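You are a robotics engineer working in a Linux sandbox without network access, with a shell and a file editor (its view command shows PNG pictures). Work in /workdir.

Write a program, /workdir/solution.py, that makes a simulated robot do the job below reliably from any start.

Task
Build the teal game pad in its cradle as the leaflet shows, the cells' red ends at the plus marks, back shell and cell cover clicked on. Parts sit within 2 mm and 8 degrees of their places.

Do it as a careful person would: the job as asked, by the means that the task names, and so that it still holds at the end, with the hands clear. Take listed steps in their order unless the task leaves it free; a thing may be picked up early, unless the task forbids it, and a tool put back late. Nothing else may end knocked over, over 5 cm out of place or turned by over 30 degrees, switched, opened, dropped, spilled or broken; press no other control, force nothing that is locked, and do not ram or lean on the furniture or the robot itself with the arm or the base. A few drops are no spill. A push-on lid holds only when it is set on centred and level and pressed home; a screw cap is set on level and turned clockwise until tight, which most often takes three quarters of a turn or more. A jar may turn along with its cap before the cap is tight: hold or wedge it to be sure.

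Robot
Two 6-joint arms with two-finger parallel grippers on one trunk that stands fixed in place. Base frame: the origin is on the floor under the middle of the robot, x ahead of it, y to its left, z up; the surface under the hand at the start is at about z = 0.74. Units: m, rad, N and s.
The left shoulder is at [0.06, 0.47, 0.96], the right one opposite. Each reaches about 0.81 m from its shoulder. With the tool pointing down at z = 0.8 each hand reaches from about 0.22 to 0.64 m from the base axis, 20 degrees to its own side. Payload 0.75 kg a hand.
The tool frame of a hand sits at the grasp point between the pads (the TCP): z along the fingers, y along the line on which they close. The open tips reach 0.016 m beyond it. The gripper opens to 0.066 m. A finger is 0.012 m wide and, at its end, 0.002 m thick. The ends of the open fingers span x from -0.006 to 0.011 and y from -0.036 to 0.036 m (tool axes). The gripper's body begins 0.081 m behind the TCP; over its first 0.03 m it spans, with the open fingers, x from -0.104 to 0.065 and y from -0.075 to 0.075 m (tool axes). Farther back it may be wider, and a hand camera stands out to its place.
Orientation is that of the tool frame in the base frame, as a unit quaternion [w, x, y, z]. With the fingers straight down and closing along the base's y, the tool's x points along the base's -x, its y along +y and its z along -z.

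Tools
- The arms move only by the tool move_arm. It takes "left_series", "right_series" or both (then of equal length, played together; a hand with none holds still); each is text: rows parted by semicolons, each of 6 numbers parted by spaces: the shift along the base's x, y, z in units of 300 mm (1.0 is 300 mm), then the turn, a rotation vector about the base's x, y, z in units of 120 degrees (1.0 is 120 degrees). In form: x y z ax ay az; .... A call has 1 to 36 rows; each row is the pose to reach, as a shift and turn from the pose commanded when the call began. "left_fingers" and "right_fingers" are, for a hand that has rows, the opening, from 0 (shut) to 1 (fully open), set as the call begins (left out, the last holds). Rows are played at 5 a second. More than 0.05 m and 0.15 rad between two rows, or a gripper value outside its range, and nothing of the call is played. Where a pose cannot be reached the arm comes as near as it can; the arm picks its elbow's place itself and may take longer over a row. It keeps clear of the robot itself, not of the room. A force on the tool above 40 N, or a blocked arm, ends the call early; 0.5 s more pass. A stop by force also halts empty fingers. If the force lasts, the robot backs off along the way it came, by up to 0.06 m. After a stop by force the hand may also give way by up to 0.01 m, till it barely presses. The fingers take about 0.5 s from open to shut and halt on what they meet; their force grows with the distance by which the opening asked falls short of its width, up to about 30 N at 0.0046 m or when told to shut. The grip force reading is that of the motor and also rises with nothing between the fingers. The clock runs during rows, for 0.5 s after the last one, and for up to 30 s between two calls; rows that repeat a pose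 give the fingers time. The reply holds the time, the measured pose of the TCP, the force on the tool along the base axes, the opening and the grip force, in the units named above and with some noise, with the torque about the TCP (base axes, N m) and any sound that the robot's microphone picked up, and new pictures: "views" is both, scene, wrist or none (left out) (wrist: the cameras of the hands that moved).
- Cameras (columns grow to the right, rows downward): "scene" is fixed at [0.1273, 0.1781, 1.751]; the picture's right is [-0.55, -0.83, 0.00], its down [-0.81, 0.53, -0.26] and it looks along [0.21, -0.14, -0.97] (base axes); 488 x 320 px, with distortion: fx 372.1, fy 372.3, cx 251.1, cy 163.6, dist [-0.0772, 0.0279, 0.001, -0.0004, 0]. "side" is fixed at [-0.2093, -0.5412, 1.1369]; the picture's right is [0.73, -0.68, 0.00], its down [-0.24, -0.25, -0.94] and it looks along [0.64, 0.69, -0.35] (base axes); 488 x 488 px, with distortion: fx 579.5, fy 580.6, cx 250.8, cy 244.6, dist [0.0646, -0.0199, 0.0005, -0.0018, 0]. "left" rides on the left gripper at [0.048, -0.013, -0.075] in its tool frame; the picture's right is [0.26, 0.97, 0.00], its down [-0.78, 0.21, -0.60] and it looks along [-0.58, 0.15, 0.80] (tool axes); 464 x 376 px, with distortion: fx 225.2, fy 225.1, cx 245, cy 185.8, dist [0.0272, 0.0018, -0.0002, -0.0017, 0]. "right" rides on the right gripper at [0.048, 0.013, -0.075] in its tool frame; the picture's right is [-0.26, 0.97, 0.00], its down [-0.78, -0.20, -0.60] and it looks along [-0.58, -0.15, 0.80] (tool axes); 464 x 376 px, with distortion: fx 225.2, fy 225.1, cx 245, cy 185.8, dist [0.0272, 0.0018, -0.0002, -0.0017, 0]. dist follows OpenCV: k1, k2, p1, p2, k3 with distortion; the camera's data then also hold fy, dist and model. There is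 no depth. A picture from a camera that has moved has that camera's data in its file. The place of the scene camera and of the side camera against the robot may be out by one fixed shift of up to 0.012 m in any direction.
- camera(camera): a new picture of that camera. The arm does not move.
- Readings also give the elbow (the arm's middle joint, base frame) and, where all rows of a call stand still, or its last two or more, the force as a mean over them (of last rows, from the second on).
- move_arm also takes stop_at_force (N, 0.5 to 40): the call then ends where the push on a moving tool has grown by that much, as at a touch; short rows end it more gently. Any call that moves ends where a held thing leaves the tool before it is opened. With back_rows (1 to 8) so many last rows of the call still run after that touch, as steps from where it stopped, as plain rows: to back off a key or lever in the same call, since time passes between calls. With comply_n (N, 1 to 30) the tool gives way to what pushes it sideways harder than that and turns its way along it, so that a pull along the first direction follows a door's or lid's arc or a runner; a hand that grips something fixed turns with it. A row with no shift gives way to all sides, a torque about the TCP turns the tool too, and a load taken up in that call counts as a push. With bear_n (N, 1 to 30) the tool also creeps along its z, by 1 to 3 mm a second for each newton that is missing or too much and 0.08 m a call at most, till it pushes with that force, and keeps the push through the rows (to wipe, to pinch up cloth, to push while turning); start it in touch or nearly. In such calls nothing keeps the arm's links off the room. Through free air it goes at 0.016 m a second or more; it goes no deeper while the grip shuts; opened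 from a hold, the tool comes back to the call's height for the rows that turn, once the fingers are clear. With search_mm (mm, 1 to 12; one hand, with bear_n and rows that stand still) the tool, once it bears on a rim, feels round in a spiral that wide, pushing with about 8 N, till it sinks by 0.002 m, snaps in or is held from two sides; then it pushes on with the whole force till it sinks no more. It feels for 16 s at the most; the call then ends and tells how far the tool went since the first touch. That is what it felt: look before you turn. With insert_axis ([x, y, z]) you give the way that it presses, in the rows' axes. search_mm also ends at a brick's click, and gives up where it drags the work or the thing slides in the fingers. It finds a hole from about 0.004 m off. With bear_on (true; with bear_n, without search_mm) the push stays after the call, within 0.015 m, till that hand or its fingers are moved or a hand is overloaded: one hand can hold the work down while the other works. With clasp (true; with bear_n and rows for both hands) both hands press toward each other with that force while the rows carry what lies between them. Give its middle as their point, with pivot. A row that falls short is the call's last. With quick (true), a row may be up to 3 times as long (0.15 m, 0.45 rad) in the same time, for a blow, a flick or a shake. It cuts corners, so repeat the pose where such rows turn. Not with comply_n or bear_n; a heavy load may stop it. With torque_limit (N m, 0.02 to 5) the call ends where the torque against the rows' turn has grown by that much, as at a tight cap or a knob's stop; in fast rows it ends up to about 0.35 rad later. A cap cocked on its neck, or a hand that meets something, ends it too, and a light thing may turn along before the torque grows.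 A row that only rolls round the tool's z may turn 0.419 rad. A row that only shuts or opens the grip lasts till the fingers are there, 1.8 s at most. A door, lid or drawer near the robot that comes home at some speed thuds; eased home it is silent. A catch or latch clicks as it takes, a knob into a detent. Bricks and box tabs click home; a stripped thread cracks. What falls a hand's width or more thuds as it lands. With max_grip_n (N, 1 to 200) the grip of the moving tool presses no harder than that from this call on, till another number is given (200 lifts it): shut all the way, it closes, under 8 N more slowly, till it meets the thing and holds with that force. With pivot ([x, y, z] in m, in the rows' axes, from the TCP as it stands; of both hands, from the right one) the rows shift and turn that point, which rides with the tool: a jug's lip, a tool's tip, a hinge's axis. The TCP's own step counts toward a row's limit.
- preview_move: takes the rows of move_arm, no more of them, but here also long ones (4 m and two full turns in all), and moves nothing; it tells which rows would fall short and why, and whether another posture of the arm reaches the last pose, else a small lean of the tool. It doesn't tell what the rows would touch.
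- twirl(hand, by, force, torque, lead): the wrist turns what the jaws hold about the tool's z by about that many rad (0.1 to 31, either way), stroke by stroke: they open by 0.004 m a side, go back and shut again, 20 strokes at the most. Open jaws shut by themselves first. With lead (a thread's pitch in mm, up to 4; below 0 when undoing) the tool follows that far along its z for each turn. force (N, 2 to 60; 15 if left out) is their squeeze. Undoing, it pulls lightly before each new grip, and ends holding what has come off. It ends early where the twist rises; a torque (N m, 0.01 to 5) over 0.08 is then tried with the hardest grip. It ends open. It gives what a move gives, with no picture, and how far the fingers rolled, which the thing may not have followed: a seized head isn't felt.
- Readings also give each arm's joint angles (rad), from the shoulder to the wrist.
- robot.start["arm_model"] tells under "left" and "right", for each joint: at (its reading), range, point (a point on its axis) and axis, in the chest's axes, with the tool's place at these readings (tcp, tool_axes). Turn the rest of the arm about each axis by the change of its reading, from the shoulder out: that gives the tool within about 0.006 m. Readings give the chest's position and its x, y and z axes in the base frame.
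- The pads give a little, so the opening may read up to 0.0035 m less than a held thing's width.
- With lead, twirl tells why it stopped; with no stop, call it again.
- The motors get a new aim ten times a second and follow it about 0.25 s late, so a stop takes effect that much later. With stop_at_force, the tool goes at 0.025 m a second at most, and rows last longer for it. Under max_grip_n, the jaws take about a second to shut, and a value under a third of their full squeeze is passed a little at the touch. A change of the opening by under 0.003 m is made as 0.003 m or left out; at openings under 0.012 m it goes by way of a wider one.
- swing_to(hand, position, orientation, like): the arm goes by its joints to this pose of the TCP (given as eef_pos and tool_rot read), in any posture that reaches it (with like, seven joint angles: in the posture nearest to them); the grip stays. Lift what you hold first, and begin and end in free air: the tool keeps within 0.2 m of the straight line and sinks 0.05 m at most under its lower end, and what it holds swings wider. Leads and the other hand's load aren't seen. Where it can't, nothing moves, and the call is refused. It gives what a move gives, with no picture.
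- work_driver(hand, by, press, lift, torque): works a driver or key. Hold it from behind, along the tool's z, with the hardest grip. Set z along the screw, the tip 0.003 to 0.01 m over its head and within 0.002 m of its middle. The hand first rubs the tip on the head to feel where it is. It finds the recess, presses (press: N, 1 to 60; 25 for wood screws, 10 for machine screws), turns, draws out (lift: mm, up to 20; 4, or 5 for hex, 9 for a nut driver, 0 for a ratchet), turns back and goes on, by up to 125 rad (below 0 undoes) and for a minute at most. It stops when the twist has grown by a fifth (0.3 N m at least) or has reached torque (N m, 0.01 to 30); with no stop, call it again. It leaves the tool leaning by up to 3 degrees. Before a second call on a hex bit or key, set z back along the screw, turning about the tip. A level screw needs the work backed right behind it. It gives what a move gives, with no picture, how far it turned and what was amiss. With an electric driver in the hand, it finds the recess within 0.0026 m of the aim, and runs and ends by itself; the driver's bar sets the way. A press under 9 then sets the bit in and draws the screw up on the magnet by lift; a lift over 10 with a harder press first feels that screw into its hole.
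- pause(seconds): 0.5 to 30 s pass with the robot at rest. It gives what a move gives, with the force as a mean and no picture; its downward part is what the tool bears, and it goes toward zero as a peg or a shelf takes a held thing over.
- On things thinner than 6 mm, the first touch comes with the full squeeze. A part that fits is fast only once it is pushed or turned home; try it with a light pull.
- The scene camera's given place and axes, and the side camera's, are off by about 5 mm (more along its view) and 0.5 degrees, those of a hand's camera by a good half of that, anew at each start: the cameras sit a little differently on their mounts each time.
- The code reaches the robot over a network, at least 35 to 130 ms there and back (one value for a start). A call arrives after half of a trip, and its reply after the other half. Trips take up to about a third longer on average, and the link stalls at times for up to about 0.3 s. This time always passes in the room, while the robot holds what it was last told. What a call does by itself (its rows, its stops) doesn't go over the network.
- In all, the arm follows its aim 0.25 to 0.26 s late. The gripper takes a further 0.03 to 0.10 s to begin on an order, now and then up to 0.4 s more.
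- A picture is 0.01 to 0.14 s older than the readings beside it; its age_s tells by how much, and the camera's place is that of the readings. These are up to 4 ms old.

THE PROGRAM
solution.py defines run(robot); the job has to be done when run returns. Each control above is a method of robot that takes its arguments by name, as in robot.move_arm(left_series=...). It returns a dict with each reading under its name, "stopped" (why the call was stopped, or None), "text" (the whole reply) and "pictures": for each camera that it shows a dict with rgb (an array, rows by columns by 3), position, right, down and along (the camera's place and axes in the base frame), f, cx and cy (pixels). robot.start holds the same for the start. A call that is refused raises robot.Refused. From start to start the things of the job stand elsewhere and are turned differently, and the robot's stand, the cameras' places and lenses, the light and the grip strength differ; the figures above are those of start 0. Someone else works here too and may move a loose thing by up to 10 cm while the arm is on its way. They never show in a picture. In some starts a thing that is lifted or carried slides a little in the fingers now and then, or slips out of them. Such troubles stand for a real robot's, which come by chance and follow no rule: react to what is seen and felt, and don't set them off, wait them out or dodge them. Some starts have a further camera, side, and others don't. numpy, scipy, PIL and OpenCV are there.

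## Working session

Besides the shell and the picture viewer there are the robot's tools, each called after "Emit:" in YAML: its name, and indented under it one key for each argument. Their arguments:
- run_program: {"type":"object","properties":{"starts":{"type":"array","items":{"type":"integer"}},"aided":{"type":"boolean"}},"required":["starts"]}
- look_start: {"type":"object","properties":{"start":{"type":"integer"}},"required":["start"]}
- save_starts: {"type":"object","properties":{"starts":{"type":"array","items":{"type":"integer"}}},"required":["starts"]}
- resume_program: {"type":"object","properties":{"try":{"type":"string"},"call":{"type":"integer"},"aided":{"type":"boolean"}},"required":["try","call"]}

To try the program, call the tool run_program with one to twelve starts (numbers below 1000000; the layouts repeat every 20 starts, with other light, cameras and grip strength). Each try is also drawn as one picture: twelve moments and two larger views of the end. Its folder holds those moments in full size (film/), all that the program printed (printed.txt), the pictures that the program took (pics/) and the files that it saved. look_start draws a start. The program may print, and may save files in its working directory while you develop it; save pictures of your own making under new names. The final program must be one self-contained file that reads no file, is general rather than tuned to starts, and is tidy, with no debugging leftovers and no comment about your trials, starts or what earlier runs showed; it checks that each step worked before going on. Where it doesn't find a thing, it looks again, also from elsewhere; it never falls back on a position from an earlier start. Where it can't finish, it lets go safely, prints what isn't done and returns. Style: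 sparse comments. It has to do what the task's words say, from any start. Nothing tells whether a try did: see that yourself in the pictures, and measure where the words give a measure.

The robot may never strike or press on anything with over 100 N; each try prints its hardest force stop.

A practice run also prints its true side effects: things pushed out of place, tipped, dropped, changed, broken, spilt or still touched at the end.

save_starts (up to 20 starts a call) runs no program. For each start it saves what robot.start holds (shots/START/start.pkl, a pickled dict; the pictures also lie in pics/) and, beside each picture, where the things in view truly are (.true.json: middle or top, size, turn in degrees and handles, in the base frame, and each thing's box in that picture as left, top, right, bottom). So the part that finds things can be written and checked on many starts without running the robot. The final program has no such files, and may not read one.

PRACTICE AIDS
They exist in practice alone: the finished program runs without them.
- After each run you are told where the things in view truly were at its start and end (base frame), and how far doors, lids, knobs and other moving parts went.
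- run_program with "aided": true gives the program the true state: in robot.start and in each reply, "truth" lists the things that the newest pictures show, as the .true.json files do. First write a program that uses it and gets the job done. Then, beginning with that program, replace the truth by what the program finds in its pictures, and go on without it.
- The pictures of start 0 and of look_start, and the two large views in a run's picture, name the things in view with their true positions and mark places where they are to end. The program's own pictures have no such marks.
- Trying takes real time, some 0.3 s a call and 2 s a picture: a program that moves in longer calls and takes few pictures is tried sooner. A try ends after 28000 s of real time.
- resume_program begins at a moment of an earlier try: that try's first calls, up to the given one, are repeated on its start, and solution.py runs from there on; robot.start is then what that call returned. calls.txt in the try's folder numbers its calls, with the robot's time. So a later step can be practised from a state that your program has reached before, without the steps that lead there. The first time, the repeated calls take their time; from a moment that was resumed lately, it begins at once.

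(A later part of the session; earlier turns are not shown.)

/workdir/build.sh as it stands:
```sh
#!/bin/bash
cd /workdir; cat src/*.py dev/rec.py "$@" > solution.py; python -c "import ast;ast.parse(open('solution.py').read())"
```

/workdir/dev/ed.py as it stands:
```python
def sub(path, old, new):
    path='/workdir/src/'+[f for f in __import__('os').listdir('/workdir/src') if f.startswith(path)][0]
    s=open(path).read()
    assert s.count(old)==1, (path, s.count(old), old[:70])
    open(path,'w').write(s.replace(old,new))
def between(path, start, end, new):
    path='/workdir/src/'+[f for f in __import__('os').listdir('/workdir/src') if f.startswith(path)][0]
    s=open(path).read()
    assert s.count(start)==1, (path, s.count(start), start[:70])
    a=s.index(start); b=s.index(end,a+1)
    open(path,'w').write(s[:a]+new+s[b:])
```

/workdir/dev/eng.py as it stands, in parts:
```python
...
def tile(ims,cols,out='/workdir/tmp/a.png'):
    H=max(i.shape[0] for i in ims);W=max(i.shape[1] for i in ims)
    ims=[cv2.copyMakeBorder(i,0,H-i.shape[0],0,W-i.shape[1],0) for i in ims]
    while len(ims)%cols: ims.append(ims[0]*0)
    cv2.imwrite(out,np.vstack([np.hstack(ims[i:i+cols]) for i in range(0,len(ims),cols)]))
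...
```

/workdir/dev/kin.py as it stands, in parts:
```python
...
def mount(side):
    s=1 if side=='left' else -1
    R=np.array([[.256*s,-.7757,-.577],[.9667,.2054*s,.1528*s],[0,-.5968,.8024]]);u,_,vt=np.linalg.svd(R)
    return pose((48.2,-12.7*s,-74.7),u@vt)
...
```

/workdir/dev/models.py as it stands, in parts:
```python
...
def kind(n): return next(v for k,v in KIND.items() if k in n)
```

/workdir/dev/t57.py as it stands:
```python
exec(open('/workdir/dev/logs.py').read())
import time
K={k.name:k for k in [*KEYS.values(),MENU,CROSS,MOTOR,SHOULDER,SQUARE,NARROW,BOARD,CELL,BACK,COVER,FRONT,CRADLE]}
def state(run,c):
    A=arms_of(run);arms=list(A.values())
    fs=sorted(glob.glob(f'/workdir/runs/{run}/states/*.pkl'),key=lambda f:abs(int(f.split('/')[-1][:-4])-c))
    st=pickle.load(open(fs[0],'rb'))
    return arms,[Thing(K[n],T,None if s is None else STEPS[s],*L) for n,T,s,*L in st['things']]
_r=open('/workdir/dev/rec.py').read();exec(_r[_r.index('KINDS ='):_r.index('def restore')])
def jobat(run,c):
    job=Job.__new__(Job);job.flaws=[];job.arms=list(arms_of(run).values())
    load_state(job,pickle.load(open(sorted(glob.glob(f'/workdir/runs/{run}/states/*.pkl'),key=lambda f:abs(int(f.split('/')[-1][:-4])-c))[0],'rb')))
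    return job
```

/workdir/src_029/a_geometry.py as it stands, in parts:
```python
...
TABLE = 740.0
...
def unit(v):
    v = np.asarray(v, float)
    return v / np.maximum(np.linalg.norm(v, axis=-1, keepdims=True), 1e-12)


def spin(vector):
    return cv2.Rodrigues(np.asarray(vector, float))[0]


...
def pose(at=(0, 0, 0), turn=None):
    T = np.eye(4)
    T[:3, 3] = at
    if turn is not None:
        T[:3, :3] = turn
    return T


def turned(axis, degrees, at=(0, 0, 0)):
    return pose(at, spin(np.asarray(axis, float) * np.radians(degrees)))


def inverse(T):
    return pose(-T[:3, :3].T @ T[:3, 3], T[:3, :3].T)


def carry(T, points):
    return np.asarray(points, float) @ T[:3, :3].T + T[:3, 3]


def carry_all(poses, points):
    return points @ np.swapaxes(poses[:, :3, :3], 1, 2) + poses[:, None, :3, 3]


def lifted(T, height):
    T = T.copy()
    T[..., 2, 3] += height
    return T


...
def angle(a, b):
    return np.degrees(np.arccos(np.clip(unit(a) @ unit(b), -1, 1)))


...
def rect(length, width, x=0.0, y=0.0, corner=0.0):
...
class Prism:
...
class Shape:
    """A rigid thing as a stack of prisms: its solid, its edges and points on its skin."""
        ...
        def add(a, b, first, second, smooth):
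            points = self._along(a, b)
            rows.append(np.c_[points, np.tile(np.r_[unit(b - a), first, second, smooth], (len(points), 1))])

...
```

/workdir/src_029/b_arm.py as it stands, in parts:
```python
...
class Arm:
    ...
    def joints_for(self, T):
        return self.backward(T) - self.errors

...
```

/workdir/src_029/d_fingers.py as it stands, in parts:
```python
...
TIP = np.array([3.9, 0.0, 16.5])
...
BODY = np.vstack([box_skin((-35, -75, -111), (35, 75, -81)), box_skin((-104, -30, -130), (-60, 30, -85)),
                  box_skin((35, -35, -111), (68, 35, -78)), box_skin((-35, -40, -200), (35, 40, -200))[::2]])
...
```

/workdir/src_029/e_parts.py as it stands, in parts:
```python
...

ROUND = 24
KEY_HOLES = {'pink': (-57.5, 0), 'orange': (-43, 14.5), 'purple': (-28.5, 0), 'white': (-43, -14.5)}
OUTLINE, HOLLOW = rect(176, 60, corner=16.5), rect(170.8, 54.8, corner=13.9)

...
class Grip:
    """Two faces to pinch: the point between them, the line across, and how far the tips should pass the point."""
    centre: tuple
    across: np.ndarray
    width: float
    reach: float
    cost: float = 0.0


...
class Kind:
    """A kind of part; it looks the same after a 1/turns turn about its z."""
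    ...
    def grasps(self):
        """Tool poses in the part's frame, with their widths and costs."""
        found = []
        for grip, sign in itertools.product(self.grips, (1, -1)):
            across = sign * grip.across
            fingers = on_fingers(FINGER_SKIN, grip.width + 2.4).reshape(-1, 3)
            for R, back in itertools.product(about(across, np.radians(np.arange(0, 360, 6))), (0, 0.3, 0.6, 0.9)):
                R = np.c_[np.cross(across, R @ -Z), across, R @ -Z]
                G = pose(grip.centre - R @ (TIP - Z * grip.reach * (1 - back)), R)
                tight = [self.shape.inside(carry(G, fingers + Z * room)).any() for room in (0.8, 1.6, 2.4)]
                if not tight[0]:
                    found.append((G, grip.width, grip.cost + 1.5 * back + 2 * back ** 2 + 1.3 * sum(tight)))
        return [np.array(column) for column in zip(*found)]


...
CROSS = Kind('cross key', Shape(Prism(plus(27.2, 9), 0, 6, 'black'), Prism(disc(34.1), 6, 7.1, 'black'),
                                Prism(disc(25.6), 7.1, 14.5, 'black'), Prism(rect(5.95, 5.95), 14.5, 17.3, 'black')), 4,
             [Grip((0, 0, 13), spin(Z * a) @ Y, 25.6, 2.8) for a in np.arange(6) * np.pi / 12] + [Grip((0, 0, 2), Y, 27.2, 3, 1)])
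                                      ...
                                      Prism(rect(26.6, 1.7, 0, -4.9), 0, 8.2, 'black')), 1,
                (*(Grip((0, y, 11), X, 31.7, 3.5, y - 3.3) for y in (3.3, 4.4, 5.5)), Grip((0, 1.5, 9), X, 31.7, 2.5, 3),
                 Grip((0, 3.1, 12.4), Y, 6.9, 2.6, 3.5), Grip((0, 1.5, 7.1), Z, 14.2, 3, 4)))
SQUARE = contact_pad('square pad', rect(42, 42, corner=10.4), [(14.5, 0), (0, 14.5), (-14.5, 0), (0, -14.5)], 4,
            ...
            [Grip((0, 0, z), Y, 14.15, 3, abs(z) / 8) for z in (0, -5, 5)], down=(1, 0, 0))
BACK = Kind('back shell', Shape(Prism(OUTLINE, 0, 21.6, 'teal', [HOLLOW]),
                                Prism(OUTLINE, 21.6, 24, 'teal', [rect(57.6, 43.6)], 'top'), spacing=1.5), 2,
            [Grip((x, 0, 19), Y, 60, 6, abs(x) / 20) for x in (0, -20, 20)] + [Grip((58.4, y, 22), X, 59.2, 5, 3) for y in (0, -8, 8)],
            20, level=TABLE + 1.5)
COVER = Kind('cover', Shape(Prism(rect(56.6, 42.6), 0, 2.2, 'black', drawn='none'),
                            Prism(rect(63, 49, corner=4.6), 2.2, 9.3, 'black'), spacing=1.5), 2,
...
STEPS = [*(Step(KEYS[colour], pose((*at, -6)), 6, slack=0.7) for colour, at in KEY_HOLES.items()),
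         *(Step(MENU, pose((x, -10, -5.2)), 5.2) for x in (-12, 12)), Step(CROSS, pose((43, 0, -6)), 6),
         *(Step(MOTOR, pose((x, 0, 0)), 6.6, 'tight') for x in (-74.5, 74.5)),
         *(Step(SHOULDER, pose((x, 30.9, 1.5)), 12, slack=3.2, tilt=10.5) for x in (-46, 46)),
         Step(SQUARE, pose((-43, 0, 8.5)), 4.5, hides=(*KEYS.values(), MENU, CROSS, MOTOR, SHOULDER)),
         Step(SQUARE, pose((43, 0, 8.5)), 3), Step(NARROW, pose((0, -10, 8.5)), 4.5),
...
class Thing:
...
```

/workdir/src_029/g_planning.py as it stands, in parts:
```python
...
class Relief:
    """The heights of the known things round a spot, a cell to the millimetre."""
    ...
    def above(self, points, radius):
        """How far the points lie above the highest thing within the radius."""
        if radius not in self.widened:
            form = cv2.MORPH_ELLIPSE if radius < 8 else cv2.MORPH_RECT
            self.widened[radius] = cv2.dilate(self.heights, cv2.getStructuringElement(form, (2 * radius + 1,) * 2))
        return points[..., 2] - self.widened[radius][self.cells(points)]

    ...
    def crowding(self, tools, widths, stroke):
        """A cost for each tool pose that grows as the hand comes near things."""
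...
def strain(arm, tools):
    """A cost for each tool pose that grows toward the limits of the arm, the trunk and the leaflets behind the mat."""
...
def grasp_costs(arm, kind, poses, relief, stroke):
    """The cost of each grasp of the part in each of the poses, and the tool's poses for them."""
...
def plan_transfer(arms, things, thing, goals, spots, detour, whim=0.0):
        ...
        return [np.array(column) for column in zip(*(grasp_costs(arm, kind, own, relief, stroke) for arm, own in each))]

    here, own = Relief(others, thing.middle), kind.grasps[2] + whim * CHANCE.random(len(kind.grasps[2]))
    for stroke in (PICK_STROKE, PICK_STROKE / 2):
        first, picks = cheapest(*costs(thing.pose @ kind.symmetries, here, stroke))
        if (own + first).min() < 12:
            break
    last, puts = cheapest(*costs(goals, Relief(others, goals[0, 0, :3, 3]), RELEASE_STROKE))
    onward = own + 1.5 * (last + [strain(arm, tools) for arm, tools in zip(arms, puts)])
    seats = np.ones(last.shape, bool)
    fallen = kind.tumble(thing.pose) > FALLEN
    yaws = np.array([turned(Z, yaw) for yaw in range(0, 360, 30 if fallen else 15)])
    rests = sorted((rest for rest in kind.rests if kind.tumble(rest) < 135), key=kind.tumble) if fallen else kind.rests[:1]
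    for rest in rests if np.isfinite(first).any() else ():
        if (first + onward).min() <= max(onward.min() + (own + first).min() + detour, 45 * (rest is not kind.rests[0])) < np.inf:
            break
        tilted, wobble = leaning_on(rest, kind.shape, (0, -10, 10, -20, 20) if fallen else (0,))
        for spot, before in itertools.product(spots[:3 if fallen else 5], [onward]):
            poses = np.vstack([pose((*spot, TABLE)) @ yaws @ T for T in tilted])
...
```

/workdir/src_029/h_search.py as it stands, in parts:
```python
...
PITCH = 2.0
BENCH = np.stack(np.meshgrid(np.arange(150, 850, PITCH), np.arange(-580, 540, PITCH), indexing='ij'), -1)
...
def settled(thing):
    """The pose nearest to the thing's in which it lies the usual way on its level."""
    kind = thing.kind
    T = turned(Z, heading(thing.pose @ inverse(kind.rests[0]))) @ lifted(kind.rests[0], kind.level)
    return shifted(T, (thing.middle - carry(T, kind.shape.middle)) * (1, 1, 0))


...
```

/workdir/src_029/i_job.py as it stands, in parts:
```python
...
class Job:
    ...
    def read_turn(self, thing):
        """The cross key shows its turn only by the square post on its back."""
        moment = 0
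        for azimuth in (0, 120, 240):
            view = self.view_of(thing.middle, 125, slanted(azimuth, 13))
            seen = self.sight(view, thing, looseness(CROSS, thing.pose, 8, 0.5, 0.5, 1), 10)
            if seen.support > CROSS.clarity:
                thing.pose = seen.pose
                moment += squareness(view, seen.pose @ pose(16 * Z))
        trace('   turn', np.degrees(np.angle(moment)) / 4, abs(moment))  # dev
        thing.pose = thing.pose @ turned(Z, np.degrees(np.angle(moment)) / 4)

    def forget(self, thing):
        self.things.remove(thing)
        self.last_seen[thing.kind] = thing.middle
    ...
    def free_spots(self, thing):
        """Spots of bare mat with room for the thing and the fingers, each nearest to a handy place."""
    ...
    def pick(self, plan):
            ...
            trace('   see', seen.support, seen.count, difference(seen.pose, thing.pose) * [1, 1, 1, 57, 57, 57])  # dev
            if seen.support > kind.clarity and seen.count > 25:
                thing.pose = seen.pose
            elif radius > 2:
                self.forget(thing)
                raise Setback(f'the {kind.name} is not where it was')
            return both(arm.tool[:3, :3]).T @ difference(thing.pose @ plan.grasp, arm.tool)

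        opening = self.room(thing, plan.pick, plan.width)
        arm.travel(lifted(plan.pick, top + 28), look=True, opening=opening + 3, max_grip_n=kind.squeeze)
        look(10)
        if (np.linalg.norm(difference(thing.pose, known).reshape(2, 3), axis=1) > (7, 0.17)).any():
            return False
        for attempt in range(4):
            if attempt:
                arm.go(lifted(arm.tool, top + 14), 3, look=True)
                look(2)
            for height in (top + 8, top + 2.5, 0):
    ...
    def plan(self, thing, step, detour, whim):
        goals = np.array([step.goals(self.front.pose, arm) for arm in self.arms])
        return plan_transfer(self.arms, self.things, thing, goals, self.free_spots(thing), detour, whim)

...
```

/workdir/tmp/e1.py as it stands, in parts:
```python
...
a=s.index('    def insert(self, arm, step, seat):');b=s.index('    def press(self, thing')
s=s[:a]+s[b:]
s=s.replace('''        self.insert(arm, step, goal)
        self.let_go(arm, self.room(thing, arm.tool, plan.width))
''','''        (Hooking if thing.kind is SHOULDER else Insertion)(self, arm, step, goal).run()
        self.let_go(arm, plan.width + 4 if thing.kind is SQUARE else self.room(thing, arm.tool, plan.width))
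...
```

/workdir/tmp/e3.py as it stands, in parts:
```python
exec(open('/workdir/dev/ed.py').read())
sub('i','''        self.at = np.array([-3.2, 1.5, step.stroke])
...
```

View /workdir/tmp/b.png

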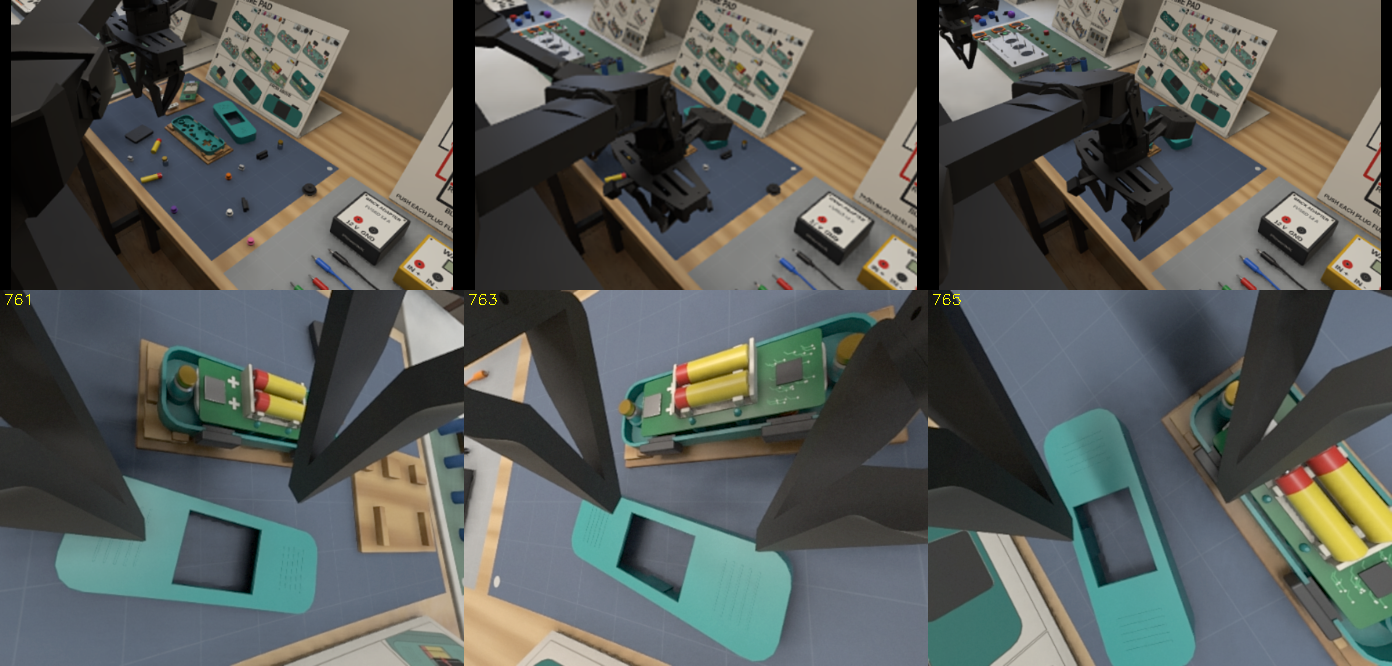

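```bash
cd /workdir && cat > dev/t102.py <<'E'
exec(open('/workdir/dev/t57.py').read())
def trace(*a): pass
job=jobat('029_start94',765);others=[t for t in job.things if t.kind is not BACK]
T=turned(Z,75,(643.6,-8.4,743))
rel=Relief(others,T[:3,3])
def table(kind):
    G,W,C=kind.grasps
    for arm in job.arms:
        tools=((T@kind.symmetries)[:,None]@G).reshape(-1,4,4);w=np.tile(W,2)
        lean=np.degrees(np.arccos(-tools[:,2,2]));q=arm.joints_for(tools);q2=arm.joints_for(lifted(tools,65))
        s=np.maximum(strain(arm,tools),strain(arm,lifted(tools,65)));cr=rel.crowding(tools,w,5.5)
        room=rel.above(carry_all(tools,BODY),16).min(1)
        sight=np.degrees(np.arccos(-tools[:,2,:3]@unit(TIP-arm.mount[:3,3])))
        ok=np.nonzero((lean<62)&np.isfinite(s))[0]
        for k in sorted(ok,key=lambda k:s[k]-room[k])[:9]:
            print(arm.side,'tip',carry(tools[k],TIP).round(),'lean',lean[k].round(),'sight',sight[k].round(),'strain',s[k].round(1),'crowd',cr[k].round(1),'room',room[k].round(),'q',q[k].round(2),w[k])
table(BACK)
E
python dev/t102.py
```

```text
left tip [651.  50. 765.] lean 48.0 sight 74.0 strain 2.0 crowd inf room -6.0 q [ 0.72  1.18  0.76 -0.73  0.56  1.01] 59.2
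left tip [652.  50. 764.] lean 48.0 sight 74.0 strain 2.3 crowd inf room -7.0 q [ 0.71  1.19  0.75 -0.72  0.57  1.  ] 59.2
left tip [659.  48. 765.] lean 48.0 sight 74.0 strain 4.0 crowd inf room -6.0 q [ 0.71  1.22  0.67 -0.68  0.6   0.94] 59.2
left tip [654.  49. 763.] lean 48.0 sight 74.0 strain 2.5 crowd inf room -8.0 q [ 0.71  1.19  0.74 -0.72  0.57  0.99] 59.2
left tip [660.  48. 764.] lean 48.0 sight 74.0 strain 4.7 crowd inf room -7.0 q [ 0.71  1.23  0.66 -0.67  0.6   0.93] 59.2
left tip [655.  49. 762.] lean 48.0 sight 74.0 strain 2.9 crowd inf room -9.0 q [ 0.71  1.2   0.72 -0.71  0.58  0.98] 59.2
left tip [659.  48. 765.] lean 54.0 sight 80.0 strain 2.2 crowd inf room -18.0 q [ 0.72  1.19  0.81 -1.01  0.48  1.28] 59.2
left tip [660.  48. 764.] lean 54.0 sight 80.0 strain 2.5 crowd inf room -19.0 q [ 0.72  1.19  0.8  -1.    0.48  1.27] 59.2
left tip [654.  49. 763.] lean 54.0 sight 80.0 strain 1.7 crowd inf room -20.0 q [ 0.72  1.16  0.86 -1.07  0.47  1.34] 59.2
```

```bash
cd /workdir && python - <<'E'
exec(open('dev/ed.py').read())
between('e',"BACK = Kind(","COVER = Kind(",'''BACK = Kind('back shell', Shape(Prism(OUTLINE, 0, 21.6, 'teal', [HOLLOW]), Prism(OUTLINE, 21.6, 24, 'teal', [rect(57.6, 43.6)], 'top'),
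                                Prism(HOLLOW, -3, 0, 'teal', [rect(168, 52, corner=12.5)], 'none'), spacing=1.5), 2,
            [Grip((x, 0, 19), Y, 60, 6, abs(x) / 20) for x in (0, -20, 20)]
            + [Grip((58.4, y, 22), X, 59.2, 5, 3) for y in (0, -8, 8)] + [Grip((x, 0, 19), Y, 60, 6, 8) for x in (56, 67)], 20)
''')
sub('i','''        opening = self.room(thing, plan.pick, plan.width)
''','''        opening = plan.width + 5 if kind is CROSS else self.room(thing, plan.pick, plan.width)
''')
sub('i','''        thing.pose = thing.pose @ turned(Z, np.degrees(np.angle(moment)) / 4)
''','''        thing.pose = thing.pose @ turned(Z, np.degrees(np.angle(moment)) / 4)
        if thing.pose[2, 3] < TABLE + 2.5:
            thing.pose = settled(thing)
''')
E
./build.sh; sed -n 105,227p src/a_geometry.py; cat > dev/t103.py <<'E'
exec(open('/workdir/dev/t57.py').read())
def trace(*a): pass
job=jobat('029_start94',765);others=[t for t in job.things if t.kind is not BACK]
print(len(BACK.rests),[ (r[2,2].round(2),r[2,3].round(1)) for r in BACK.rests],BACK.shape.middle)
G,W,C=BACK.grasps
for x in (635,645,655,665):
  for y in (-40,-10,20):
    row=[]
    for h in (70,80,90,100,110):
        T=turned(Z,h,(x,y,743));rel=Relief(others,T[:3,3])
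        c=np.array([grasp_costs(a,BACK,T@BACK.symmetries,rel,5.5)[0] for a in job.arms])
        k=np.unravel_index(c.argmin(),c.shape);row.append(f'{c.min():5.1f} {"LR"[k[0]]}{C[k[2]]:4.1f}')
    print(x,y,' | '.join(row))
th=Thing(BACK,turned(Z,75,(643.6,-8.4,743)));job.things=others+[th]
p=job.plan(th,STEPS[-2],3,0);print(p.cost,p.seats,p.arm.side,carry(p.grasp,TIP),angle(p.pick[:3,2],-Z),(p.put@inverse(p.grasp))[:3,3])
E
python dev/t103.py
```

```text
@dataclass
class Prism:
    outline: np.ndarray
    low: float
    high: float
    colour: str
    holes: tuple = ()
    drawn: str = 'all'


class Shape:
    """A rigid thing as a stack of prisms: its solid, its edges and points on its skin."""
    CELL = 0.2

    def __init__(self, *prisms, spacing=1.0):
        self.prisms, self.spacing = prisms, spacing
        flat = np.vstack([p.outline for p in prisms])
        self.levels = np.unique([(p.low, p.high) for p in prisms])
        self.low = np.r_[flat.min(0), self.levels[0]]
        self.high = np.r_[flat.max(0), self.levels[-1]]
        self.middle = (self.low + self.high) / 2
        self.radius = np.linalg.norm(self.high - self.middle)
        self._fill()
        self._trace()

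    def _fill(self):
        size = np.ceil((self.high - self.low)[:2] / self.CELL).astype(int) + 5
        self.grid = np.zeros((len(self.levels) + 1, size[1], size[0]), np.uint8)
        for index, p in enumerate(self.prisms, 1):
            mask = np.zeros(self.grid.shape[1:], np.uint8)
            for ring, value in [(p.outline, 1)] + [(hole, 0) for hole in p.holes]:
                corners = ((ring - self.low[:2]) / self.CELL + 2) * 16
                cv2.fillPoly(mask, [np.round(corners).astype(np.int32)], value, shift=4)
            first, last = np.searchsorted(self.levels, (p.low, p.high)) + 1
            self.grid[first:last, mask > 0] = index

    def inside(self, points):
        """The number of the prism at each point, or 0."""
        cell = (points[..., :2] - self.low[:2]) / self.CELL + 2.5
        column = np.clip(cell[..., 0].astype(int), 0, self.grid.shape[2] - 1)
        row = np.clip(cell[..., 1].astype(int), 0, self.grid.shape[1] - 1)
        return self.grid[np.searchsorted(self.levels, points[..., 2]), row, column]

    def _along(self, a, b):
        n = max(1, round(np.linalg.norm(b - a) / self.spacing))
        return a + (b - a) * ((np.arange(n) + 0.5) / n)[:, None]

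    def _trace(self):
        rows = []

        def add(a, b, first, second, smooth):
            points = self._along(a, b)
            rows.append(np.c_[points, np.tile(np.r_[unit(b - a), first, second, smooth], (len(points), 1))])

        for p in self.prisms:
            for ring in [p.outline] + [hole[::-1] for hole in p.holes] if p.drawn != 'none' else []:
                after = np.roll(ring, -1, 0)
                outward = np.cross(unit(np.c_[after - ring, np.zeros(len(ring))]), Z)
                for a, b, out, before in zip(ring, after, outward, np.roll(outward, 1, 0)):
                    add(np.r_[a, p.high], np.r_[b, p.high], Z, out, False)
                    if p.drawn == 'all':
                        add(np.r_[a, p.low], np.r_[b, p.low], -Z, out, False)
                    if p.drawn == 'all' and p.high - p.low > 1.7:
                        add(np.r_[a, p.low], np.r_[a, p.high], before, out, before @ out > 0.9)
        rows = np.vstack(rows)
        points, first, second, smooth = rows[:, :3], rows[:, 6:9], rows[:, 9:12], rows[:, 12] > 0
        sides = np.stack([a * first + b * second for a in (1, -1) for b in (1, -1)])
        around = self.inside(points + 0.4 * sides)
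        filled = (around > 0).sum(0)
        colours = np.array([''] + [p.colour for p in self.prisms])[around]
        painted = (filled == 2) & np.any([(colours[k] != colours[3]) & (around[k] > 0) for k in range(3)], 0)
        self.kept = np.where(smooth, around[0] == 0, (filled % 2 == 1) | painted)
        free = unit(np.where(smooth[:, None], sides[0], (sides * (around == 0)[..., None]).sum(0)))
        self.all_points = points
        self.points, self.tangents, self.first, self.second, self.smooth, self.free = (
            a[self.kept] for a in (points, rows[:, 3:6], first, second, smooth, free))

    @cached_property
    def skin(self):
        """Points about a millimetre apart on the surface, in mixed order, their normals and the numbers of their prisms."""
        counts = np.ceil((self.high - self.low) / 0.9).astype(int)
        lines = [np.linspace(a + 0.15, b - 0.15, n + 1) for a, b, n in zip(self.low, self.high, counts)]
        lattice = np.stack(np.meshgrid(*lines, indexing='ij'), -1)
        number = self.inside(lattice)
        empty = np.pad(number == 0, 1, constant_values=True)
        sides = [(sign * np.eye(3)[k], np.roll(empty, -sign, k)[1:-1, 1:-1, 1:-1]) for k in range(3) for sign in (1, -1)]
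        outer = (number > 0) & np.any([free for _, free in sides], 0)
        order = np.random.default_rng(0).permutation(outer.sum())
        return lattice[outer][order], unit(sum(np.outer(free[outer], way) for way, free in sides))[order], number[outer][order]

    @cached_property
    def corners(self):
        return np.array([(*xy, z) for p in self.prisms for xy in p.outline for z in (p.low, p.high)])

    @cached_property
    def centroid(self):
        xy = (np.indices(self.grid.shape[:0:-1]).T - 2) * self.CELL + self.low[:2]
        slabs = [(layer > 0, a, b) for layer, a, b in zip(self.grid[1:], self.levels, self.levels[1:])]
        return np.average([(*xy[solid].mean(0), (a + b) / 2) for solid, a, b in slabs], 0,
                          [solid.sum() * (b - a) for solid, a, b in slabs])

    def hides(self, points, eye):
        """Which points the solid hides from the eye, all in the shape's frame."""
        way = unit(eye - points)
        way = np.where(abs(way) < 1e-9, 1e-9, way)
        spans = (np.stack([self.low, self.high])[:, None] - points) / way
        near, far = np.maximum(spans.min(0).max(1), 0), spans.max(0).min(1)
        hidden = np.zeros(len(points), bool)
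        k = np.flatnonzero(far > near)
        if len(k):
            steps = int(np.clip((far - near)[k].max() / 0.6, 2, 70))
            t = near[k, None] + (far - near)[k, None] * np.linspace(0, 1, steps) ** 1.3
            hidden[k] = self.inside(points[k, None] + way[k, None] * t[..., None]).any(1)
        return hidden

    def facing(self, eye):
        """Indices of the edge points that can be seen from the eye."""
        way = eye - self.points
        contour = ((way * self.first).sum(1) > 0) != ((way * self.second).sum(1) > 0)
        k = np.flatnonzero((contour | ~self.smooth) & (abs((unit(way) * self.tangents).sum(1)) < 0.95))
        return k[~self.hides(self.points[k] + 0.45 * self.free[k], eye)]
2 [(np.float64(1.0), np.float64(3.0)), (np.float64(-1.0), np.float64(24.0))] [ 0.   0.  10.5]
635 -40   1.8 R11.0 |   3.5 R 6.0 |   2.7 R 6.0 |   2.2 R 6.0 |   2.5 R 6.0
635 -10   2.6 R11.0 |   9.0 R11.0 |   5.9 R 6.0 |   4.3 R 6.0 |   3.5 R 6.0
635 20   4.2 R11.0 |   5.0 L 6.0 |   5.6 L 6.0 |   6.5 L11.0 |   6.6 L11.0
645 -40   2.3 R11.0 |   6.1 R 6.0 |   3.3 R 6.0 |   2.5 R 6.0 |   2.9 R 6.0
645 -10   3.6 R11.0 |   inf L 0.0 |  12.2 R 6.0 |   5.9 R 6.0 |   4.1 R 6.0
645 20   6.1 R11.0 |   9.7 L 6.0 |   8.9 L 6.0 |   inf L 0.0 |   3.3 L11.0
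655 -40   3.0 R11.0 |  11.9 R 6.0 |   4.7 R 6.0 |   3.3 R 6.0 |   3.6 R 6.0
655 -10   4.7 R11.0 |   inf L 0.0 |   inf L 0.0 |   7.6 R 6.0 |   5.6 R 6.0
655 20   9.4 R11.0 |   inf L 0.0 |   inf L 0.0 |   inf L 0.0 |   4.0 L11.0
665 -40   4.2 R11.0 |   inf L 0.0 |   6.4 R 6.0 |   3.8 R 6.0 |   4.1 R 6.0
665 -10   7.9 R11.0 |   inf L 0.0 |   inf L 0.0 |   inf L 0.0 |   9.9 R 6.0
665 20  11.3 L 6.0 |   inf L 0.0 |   inf L 0.0 |   inf L 0.0 |   5.9 L11.0
19.251417835956975 True right [64.19  0.   15.88] 42.0 [531.15  38.92 766.15]
```

```bash
cd /workdir && cat > dev/t104.py <<'E'
exec(open('/workdir/dev/t57.py').read())
def trace(*a): pass
job=jobat('029_start94',765);others=[t for t in job.things if t.kind is not BACK]
def table(kind,T):
    rel=Relief(others,T[:3,3]);G,W,C=kind.grasps
    for arm in job.arms:
        tools=((T@kind.symmetries)[:,None]@G).reshape(-1,4,4);w=np.tile(W,2)
        lean=np.degrees(np.arccos(-tools[:,2,2]));q=arm.joints_for(tools)
        s0,s1=strain(arm,tools),strain(arm,lifted(tools,65));s=np.maximum(s0,s1);cr=rel.crowding(tools,w,5.5)
        ab=rel.above(carry_all(tools,BODY),16);room=ab.min(1)
        sight=np.degrees(np.arccos(-tools[:,2,:3]@unit(TIP-arm.mount[:3,3])))
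        ok=np.nonzero((lean<56)&(q[:,1]<1.3)&(q[:,2]>.3))[0];done=set()
        for k in sorted(ok,key=lambda k:-room[k]):
            key=(lean[k].round(),sight[k].round(),w[k])
            if key in done: continue
            done.add(key)
            print(arm.side,'tip',carry(tools[k],TIP).round(),'lean',lean[k].round(),'sight',sight[k].round(),'strain',s0[k].round(1),s1[k].round(1),'crowd',cr[k].round(1),'room',room[k].round(),BODY[ab[k].argmin()].round(),'q',q[k].round(2),w[k])
table(BACK,turned(Z,80,(645,-10,743)));print()
table(BACK,turned(Z,75,(644,-8,743)))
E
python dev/t104.py
```

```text
left tip [648.  49. 765.] lean 42.0 sight 68.0 strain inf 5.1 crowd inf room 6.0 [ 68. -35. -78.] q [ 0.73  1.28  0.5  -0.55  0.82  0.88] 59.2
left tip [656.  47. 765.] lean 48.0 sight 74.0 strain inf 1.9 crowd inf room -6.0 [ 68. -35. -78.] q [ 0.73  1.25  0.61 -0.73  0.69  1.05] 59.2
left tip [656.  47. 765.] lean 54.0 sight 80.0 strain 3.2 0.7 crowd inf room -18.0 [ 68. -35. -78.] q [ 0.75  1.21  0.75 -1.03  0.59  1.35] 59.2
left tip [648.  49. 765.] lean 42.0 sight 18.0 strain inf 2.3 crowd inf room -18.0 [-104.   10.  -85.] q [ 0.73  1.25  0.59 -0.58  0.78 -2.22] 59.2
left tip [656.  47. 765.] lean 48.0 sight 23.0 strain 4.7 1.2 crowd inf room -34.0 [-104.   30.  -85.] q [ 0.74  1.23  0.67 -0.77  0.66 -2.04] 59.2
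left tip [663.  46. 765.] lean 54.0 sight 29.0 strain inf 0.9 crowd inf room -49.0 [-104.   30.  -85.] q [ 0.74  1.24  0.71 -1.01  0.59 -1.82] 59.2
right tip [633. -76. 762.] lean 54.0 sight 82.0 strain inf 1.6 crowd 0.5 room 25.0 [ 68. -35. -78.] q [ 0.41  1.28  0.62  1.01  0.92 -1.54] 60.0
right tip [633. -76. 762.] lean 48.0 sight 22.0 strain inf 2.5 crowd 2.4 room 9.0 [-104.  -30.  -85.] q [0.43 1.29 0.56 0.85 0.95 1.74] 60.0
right tip [627. -66. 765.] lean 48.0 sight 76.0 strain inf 3.7 crowd inf room 1.0 [ 68.  12. -78.] q [ 0.83  1.3   0.52 -0.86  0.97  1.34] 59.2
right tip [633. -76. 762.] lean 54.0 sight 28.0 strain inf 1.3 crowd inf room -6.0 [-104.  -30.  -85.] q [0.41 1.28 0.65 1.02 0.91 1.57] 60.0
right tip [630. -67. 763.] lean 54.0 sight 82.0 strain inf 1.9 crowd inf room -13.0 [ 68.  12. -78.] q [ 0.85  1.29  0.6  -1.03  0.92  1.5 ] 59.2
right tip [631. -67. 762.] lean 54.0 sight 28.0 strain inf 1.7 crowd inf room -35.0 [-104.  -30.  -85.] q [ 0.85  1.29  0.62 -1.05  0.92 -1.61] 59.2

left tip [652.  50. 765.] lean 42.0 sight 68.0 strain inf 2.7 crowd inf room 6.0 [ 68. -35. -78.] q [ 0.7   1.24  0.57 -0.49  0.74  0.76] 59.2
left tip [659.  48. 765.] lean 48.0 sight 74.0 strain 4.1 1.2 crowd inf room -6.0 [ 68. -35. -78.] q [ 0.71  1.22  0.67 -0.68  0.6   0.94] 59.2
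left tip [660.  48. 765.] lean 54.0 sight 80.0 strain 2.2 0.6 crowd inf room -18.0 [ 68. -35. -78.] q [ 0.72  1.19  0.81 -1.01  0.48  1.28] 59.2
left tip [652.  50. 765.] lean 42.0 sight 18.0 strain 3.8 1.4 crowd inf room -18.0 [-104.   10.  -85.] q [ 0.71  1.22  0.65 -0.52  0.69 -2.34] 59.2
left tip [659.  48. 765.] lean 48.0 sight 23.0 strain 3.0 0.8 crowd inf room -34.0 [-104.   30.  -85.] q [ 0.71  1.21  0.73 -0.72  0.57 -2.15] 59.2
left tip [667.  46. 765.] lean 54.0 sight 29.0 strain 3.5 0.7 crowd inf room -49.0 [-104.   30.  -85.] q [ 0.72  1.22  0.77 -0.99  0.49 -1.89] 59.2
right tip [630. -62. 762.] lean 42.0 sight 70.0 strain inf 4.9 crowd 0.0 room 49.0 [ 68. -35. -78.] q [ 0.49  1.28  0.5   0.65  0.93 -1.14] 60.0
right tip [627. -72. 762.] lean 36.0 sight 12.0 strain inf 5.4 crowd 0.1 room 40.0 [-104.  -30.  -85.] q [0.49 1.27 0.5  0.53 0.99 2.08] 60.0
right tip [630. -62. 762.] lean 48.0 sight 76.0 strain 4.5 1.2 crowd 0.1 room 37.0 [ 68. -35. -78.] q [ 0.47  1.23  0.66  0.85  0.83 -1.33] 60.0
right tip [630. -62. 762.] lean 54.0 sight 82.0 strain 3.1 0.6 crowd 0.5 room 25.0 [ 68. -35. -78.] q [ 0.45  1.21  0.76  1.06  0.78 -1.54] 60.0
right tip [630. -62. 762.] lean 42.0 sight 17.0 strain inf 2.7 crowd 0.5 room 25.0 [-104.  -30.  -85.] q [0.48 1.26 0.57 0.67 0.9  1.96] 60.0
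right tip [630. -62. 762.] lean 48.0 sight 22.0 strain 3.7 0.9 crowd 2.4 room 9.0 [-104.  -30.  -85.] q [0.46 1.22 0.7  0.87 0.81 1.77] 60.0
right tip [630. -62. 762.] lean 54.0 sight 28.0 strain 3.0 0.5 crowd inf room -6.0 [-104.  -30.  -85.] q [0.45 1.21 0.78 1.08 0.77 1.57] 60.0
```

```bash
cd /workdir && python - <<'E'
exec(open('dev/ed.py').read())
sub('e',"""            + [Grip((58.4, y, 22), X, 59.2, 5, 3) for y in (0, -8, 8)] + [Grip((x, 0, 19), Y, 60, 6, 8) for x in (56, 67)], 20)""",
"""            + [Grip((58.4, y, 22), X, 59.2, 5, 3) for y in (0, -8, 8)]
            + [Grip((66, 0, 20), spin(X * tilt) @ Y, 60 + 10 * abs(tilt), 6, 16 + 30 * abs(tilt)) for tilt in (0, -0.17, 0.17)], 20)""")
sub('e',"""            across = sign * grip.across
""","""            across, down = sign * grip.across, unit(grip.across * grip.across[2] - Z)
""")
sub('e',"R = np.c_[np.cross(across, R @ -Z), across, R @ -Z]","R = np.c_[np.cross(across, R @ down), across, R @ down]")
sub('e',"""Grip((0, 1.5, 9), X, 31.7, 2.5, 3),
                 Grip((0, 3.1, 12.4), Y, 6.9, 2.6, 3.5), Grip((0, 1.5, 7.1), Z, 14.2, 3, 4)))""","""Grip((0, 1.5, 9), X, 31.7, 2.5, 3),
                 Grip((0, 3.1, 12.4), Y, 6.9, 2.6, 3.5)))""")
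E
./build.sh; python dev/t103.py; grep -h "STEP shoulder" runs/02[4-9]*/trace.txt | grep -c "width 14.2"
```

```text
2 [(np.float64(1.0), np.float64(3.0)), (np.float64(-1.0), np.float64(24.0))] [ 0.   0.  10.5]
635 -40   1.6 R24.1 |   2.3 R24.1 |   2.7 R 6.0 |   2.2 R 6.0 |   2.5 R 6.0
635 -10   2.2 R24.1 |   3.5 R24.1 |   5.9 R 6.0 |   4.3 R 6.0 |   3.5 R 6.0
635 20   3.1 R24.1 |   5.0 L 6.0 |   5.6 L 6.0 |   4.1 L24.1 |   6.0 L24.1
645 -40   2.0 R24.1 |   3.1 R24.1 |   3.3 R 6.0 |   2.5 R 6.0 |   2.9 R 6.0
645 -10   2.7 R24.1 |   5.2 R24.1 |  12.2 R 6.0 |   5.9 R 6.0 |   4.1 R 6.0
645 20   3.9 R24.1 |   9.7 L 6.0 |   8.9 L 6.0 |   4.0 L24.1 |   3.2 L17.6
655 -40   2.3 R24.1 |   4.1 R24.1 |   4.7 R 6.0 |   3.3 R 6.0 |   3.6 R 6.0
655 -10   3.2 R24.1 |   8.0 R24.1 |   inf L 0.0 |   7.6 R 6.0 |   5.1 L24.1
655 20   5.2 R24.1 |   inf L 0.0 |   inf L 0.0 |   6.3 L24.1 |   3.2 L24.1
665 -40   2.9 R24.1 |   6.6 R24.1 |   6.4 R 6.0 |   3.8 R 6.0 |   4.1 R 6.0
665 -10   4.2 R24.1 |   inf L 0.0 |   inf L 0.0 |   inf L 0.0 |   6.4 L24.1
665 20   7.5 R24.1 |   inf L 0.0 |   inf L 0.0 |   inf L 0.0 |   3.6 L24.1
27.368542622238976 True right [63.19  0.   16.88] 42.0 [531.15  38.92 766.15]
0
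```

```bash
cd /workdir && python - <<'E'
exec(open('dev/ed.py').read())
sub('g',"""    onward = own + 1.5 * (last + [strain(arm, tools) for arm, tools in zip(arms, puts)])
""","""    onward = own + 1.5 * (last + [strain(arm, tools) for arm, tools in zip(arms, puts)])
    onward[:, kind.grasps[2] >= MAKESHIFT] = np.inf
""")
sub('e',"6, 16 + 30 * abs(tilt))","6, MAKESHIFT + 30 * abs(tilt))")
sub('e',"ROUND = 24\n","ROUND = 24\nMAKESHIFT = 15\n")
sub('e','''    """Two faces to pinch: the point between them, the line across, and how far the tips should pass the point."""''',
'''    """Two faces to pinch: the point between them, the line across, and how far the tips should pass the point.

    A grip that costs MAKESHIFT or more only brings a part within better reach."""''')
E
./build.sh; python dev/t103.py | tail -1; python - <<'E'
exec(open('/workdir/dev/t57.py').read())
for k in K.values():
    if k.grips: print(k.name,len(k.grasps[0]),k.grasps[2].max().round(1))
E
ls runs/029_start94/states | sort -n | tail -8 | tr '\n' ' '
```

```text
76.88843220545759 False right [65.55  0.   19.6 ] 48.0 [412.   261.99 743.  ]
pink key 898 8.6
orange key 898 8.6
purple key 898 8.6
white key 898 8.6
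menu key 1806 7.6
cross key 1426 6.6
motor 960 4.0
shoulder key 1992 9.1
square pad 480 3.0
narrow pad 960 4.0
board 1332 7.2
cell 1440 3.6
back shell 3746 23.1
cover 1440 4.2
710.pkl 749.pkl 759.pkl 765.pkl 771.pkl 777.pkl 782.pkl 788.pkl 
```

```bash
cd /workdir && cat >> dev/t103.py <<'E'
print(job.free_spots(th))
im=cv2.resize((job.bare*255).astype(np.uint8)[::-1,::-1],None,fx=2,fy=2);cv2.imwrite('/workdir/tmp/a.png',im);print(job.bare.shape,PITCH,BENCH[0,0],BENCH[-1,-1])
E
python dev/t103.py | tail -3; sed -n 1,70p src/h_search.py; sed -n 250,285p src/h_search.py
```

```text
76.88843220545759 False right [65.55  0.   19.6 ] 48.0 [412.   261.99 743.  ]
[array([412., 262.]), array([412., 262.]), array([412., 262.]), array([450., 266.]), array([416., 262.])]
(350, 560) 2.0 [ 150. -580.] [848. 538.]


# ---------------------------------------------------------------- search

# Ranges of hue, chroma and value; glare leaves the first two as they are.
COLOURS = {'orange': (17, 27, 75, 255, 150, 999), 'purple': (268, 278, 42, 120, 100, 200), 'pink': (-26, -16, 60, 135, 150, 999),
           'white': (20, 70, 3, 26, 195, 999), 'grey': (-20, 50, 0, 13, 140, 185), 'black': (0, 360, 0, 5, 0, 52),
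           'brass': (38, 50, 65, 255, 95, 999), 'yellow': (45, 54, 70, 255, 110, 999), 'red': (-8, 10, 55, 255, 80, 999),
           'green': (118, 146, 22, 62, 55, 115), 'holder': (32, 46, 15, 30, 150, 200), 'pad': (25, 70, 3, 20, 165, 205),
           'teal': (172, 180, 32, 100, 75, 145), 'mat': (212, 228, 17, 31, 70, 105)}
MAT_COLOUR = np.array([67, 76, 92])
PITCH = 2.0
BENCH = np.stack(np.meshgrid(np.arange(150, 850, PITCH), np.arange(-580, 540, PITCH), indexing='ij'), -1)


def shade_at(way):
    """How dark the hand's shadow may make a spot that lies this far from the camera."""
    return np.clip((way ** 2).sum(-1) / 205 ** 2, 0.5, 1)


def likeness(colours, name, shade=1.0):
    h0, h1, c0, c1, v0, v1 = COLOURS[name]
    c0, v0 = c0 * shade, v0 * shade
    hue, chroma, value = np.moveaxis(colours, -1, 0)
    off_hue = np.sin(np.radians(np.minimum(abs((hue - (h0 + h1) / 2 + 180) % 360 - 180) - (h1 - h0) / 2, 90)))
    misses = (off_hue * chroma / (9 - 6 * shade + 0.015 * chroma), np.maximum(c0 - chroma, chroma - c1) / (3 + 0.08 * chroma),
              np.maximum(v0 - value, value - v1) / (10 + 0.2 * value))
    return np.exp(-0.5 * sum(np.maximum(miss, 0) ** 2 for miss in misses))


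def balance(views, mat):
    """Sets each view's gains so that the mat has its standard colour."""
    points = BENCH[::5, ::5][(abs(BENCH[::5, ::5] - mat) < MAT / 2 - 30).all(2)]
    points, logs = np.c_[points, np.full(len(points), TABLE)], {}
    for view in views:
        pixels = view.pixels(points)
        shown = view.clear(pixels) & (unit(points - view.pose[:3, 3]) @ view.pose[:3, 2] > 0.5)
        logs[view] = np.log(sample(view.smooth, pixels)[shown] + 1)
    for view in views:
        usual = np.vstack([own for other, own in logs.items() if other.arm is view.arm])
        cast = np.ptp(usual - np.log(MAT_COLOUR), axis=1)
        usual = np.median(usual[cast < np.percentile(cast, 15) + 0.1], 0)
        alike = logs[view][np.ptp(logs[view] - usual, axis=1) < 0.25]
        view.gain = (MAT_COLOUR / np.exp(np.median(alike, 0) if len(alike) > 40 else usual)).astype(np.float32)


def bench_cells(points):
    at = np.clip(np.round((points[..., :2] - BENCH[0, 0]) / PITCH), 0, np.array(BENCH.shape[:2]) - 1).astype(int)
    return at[..., 0], at[..., 1]


def mosaic(views, colour, height):
    """For each cell of the bench, how well the views agree that the colour lies there at this height."""
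    size = BENCH.shape[1::-1]
    coarse = cv2.resize(BENCH, (size[0] // 5, size[1] // 5))
    coarse = np.dstack([coarse, np.full(coarse.shape[:2], height)])
    total, weights = np.zeros(BENCH.shape[:2]), np.full(BENCH.shape[:2], 1e-3)
    for view in views:
        way = view.pose[:3, 3] - coarse
        weight = unit(way)[..., 2] ** 6 * 200 ** 2 / (way ** 2).sum(-1) * (way @ view.pose[:3, 2] < -30)
        pixels = cv2.resize(view.pixels(coarse).astype(np.float32), size)
        weight = cv2.resize(weight, size)
        used = weight > 0.002
        used[used] = view.clear(pixels[used])
        total[used] += weight[used] * likeness(view.colours(pixels)[used], colour, cv2.resize(shade_at(way), size)[used])
        weights[used] += weight[used]
    return (total / weights).astype(np.float32)


def peaks(response, count, apart):
    return chosen


def search_area(mat, things):
    """How likely a loose part is in each cell: most on the mat, but for its stud, and less round about."""
    x, y = np.moveaxis(BENCH - mat, -1, 0)
    area = np.select([(x < -260) | (x > 300) | (y < -500) | (y > 400) | (BENCH[..., 0] < TRUNK + 12),
                      (x > 210) | (y > 335) | (y < -430), y < -335, np.hypot(x - 180, y + 305) < 9], [0, 0.7, 0.9, 0.65], 1)
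    for thing in things:
        if thing.kind is not BOARD:
            area[bench_cells(carry(thing.pose, thing.kind.shape.skin[0]))] = 0
    return area


def find_mat(views):
    """The middle of the blue mat and a map of where it lies bare."""
    bare = mosaic(views, 'mat', TABLE)
    response = cv2.blur(bare, tuple(int(side / PITCH) | 1 for side in MAT[::-1]), borderType=cv2.BORDER_CONSTANT)
    return BENCH[np.unravel_index(response.argmax(), response.shape)], bare


def needed(kind):
    return sum(step.kind is kind for step in STEPS)


def find_parts(views, mat, things, groups):
    """Finds the parts group by group; the kinds of one group compete for the places."""
    finds = []
    for group in groups:
        known = things + [find.thing for find in finds]
        area = search_area(mat, known)
        rivals = [find for kind in group for find in search(views, kind, known, area) if find.score > 0.25]
        finds += assign(rivals, known, needed)
        for kind in group:  # dev
            trace('found', kind.name, *[f"{f.score:.2f}{'*' if any(f is g for g in finds) else ''}@{f.thing.middle.round().astype(int)}" for f in rivals if f.thing.kind is kind][:needed(kind) + 2])  # dev
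    return finds
```

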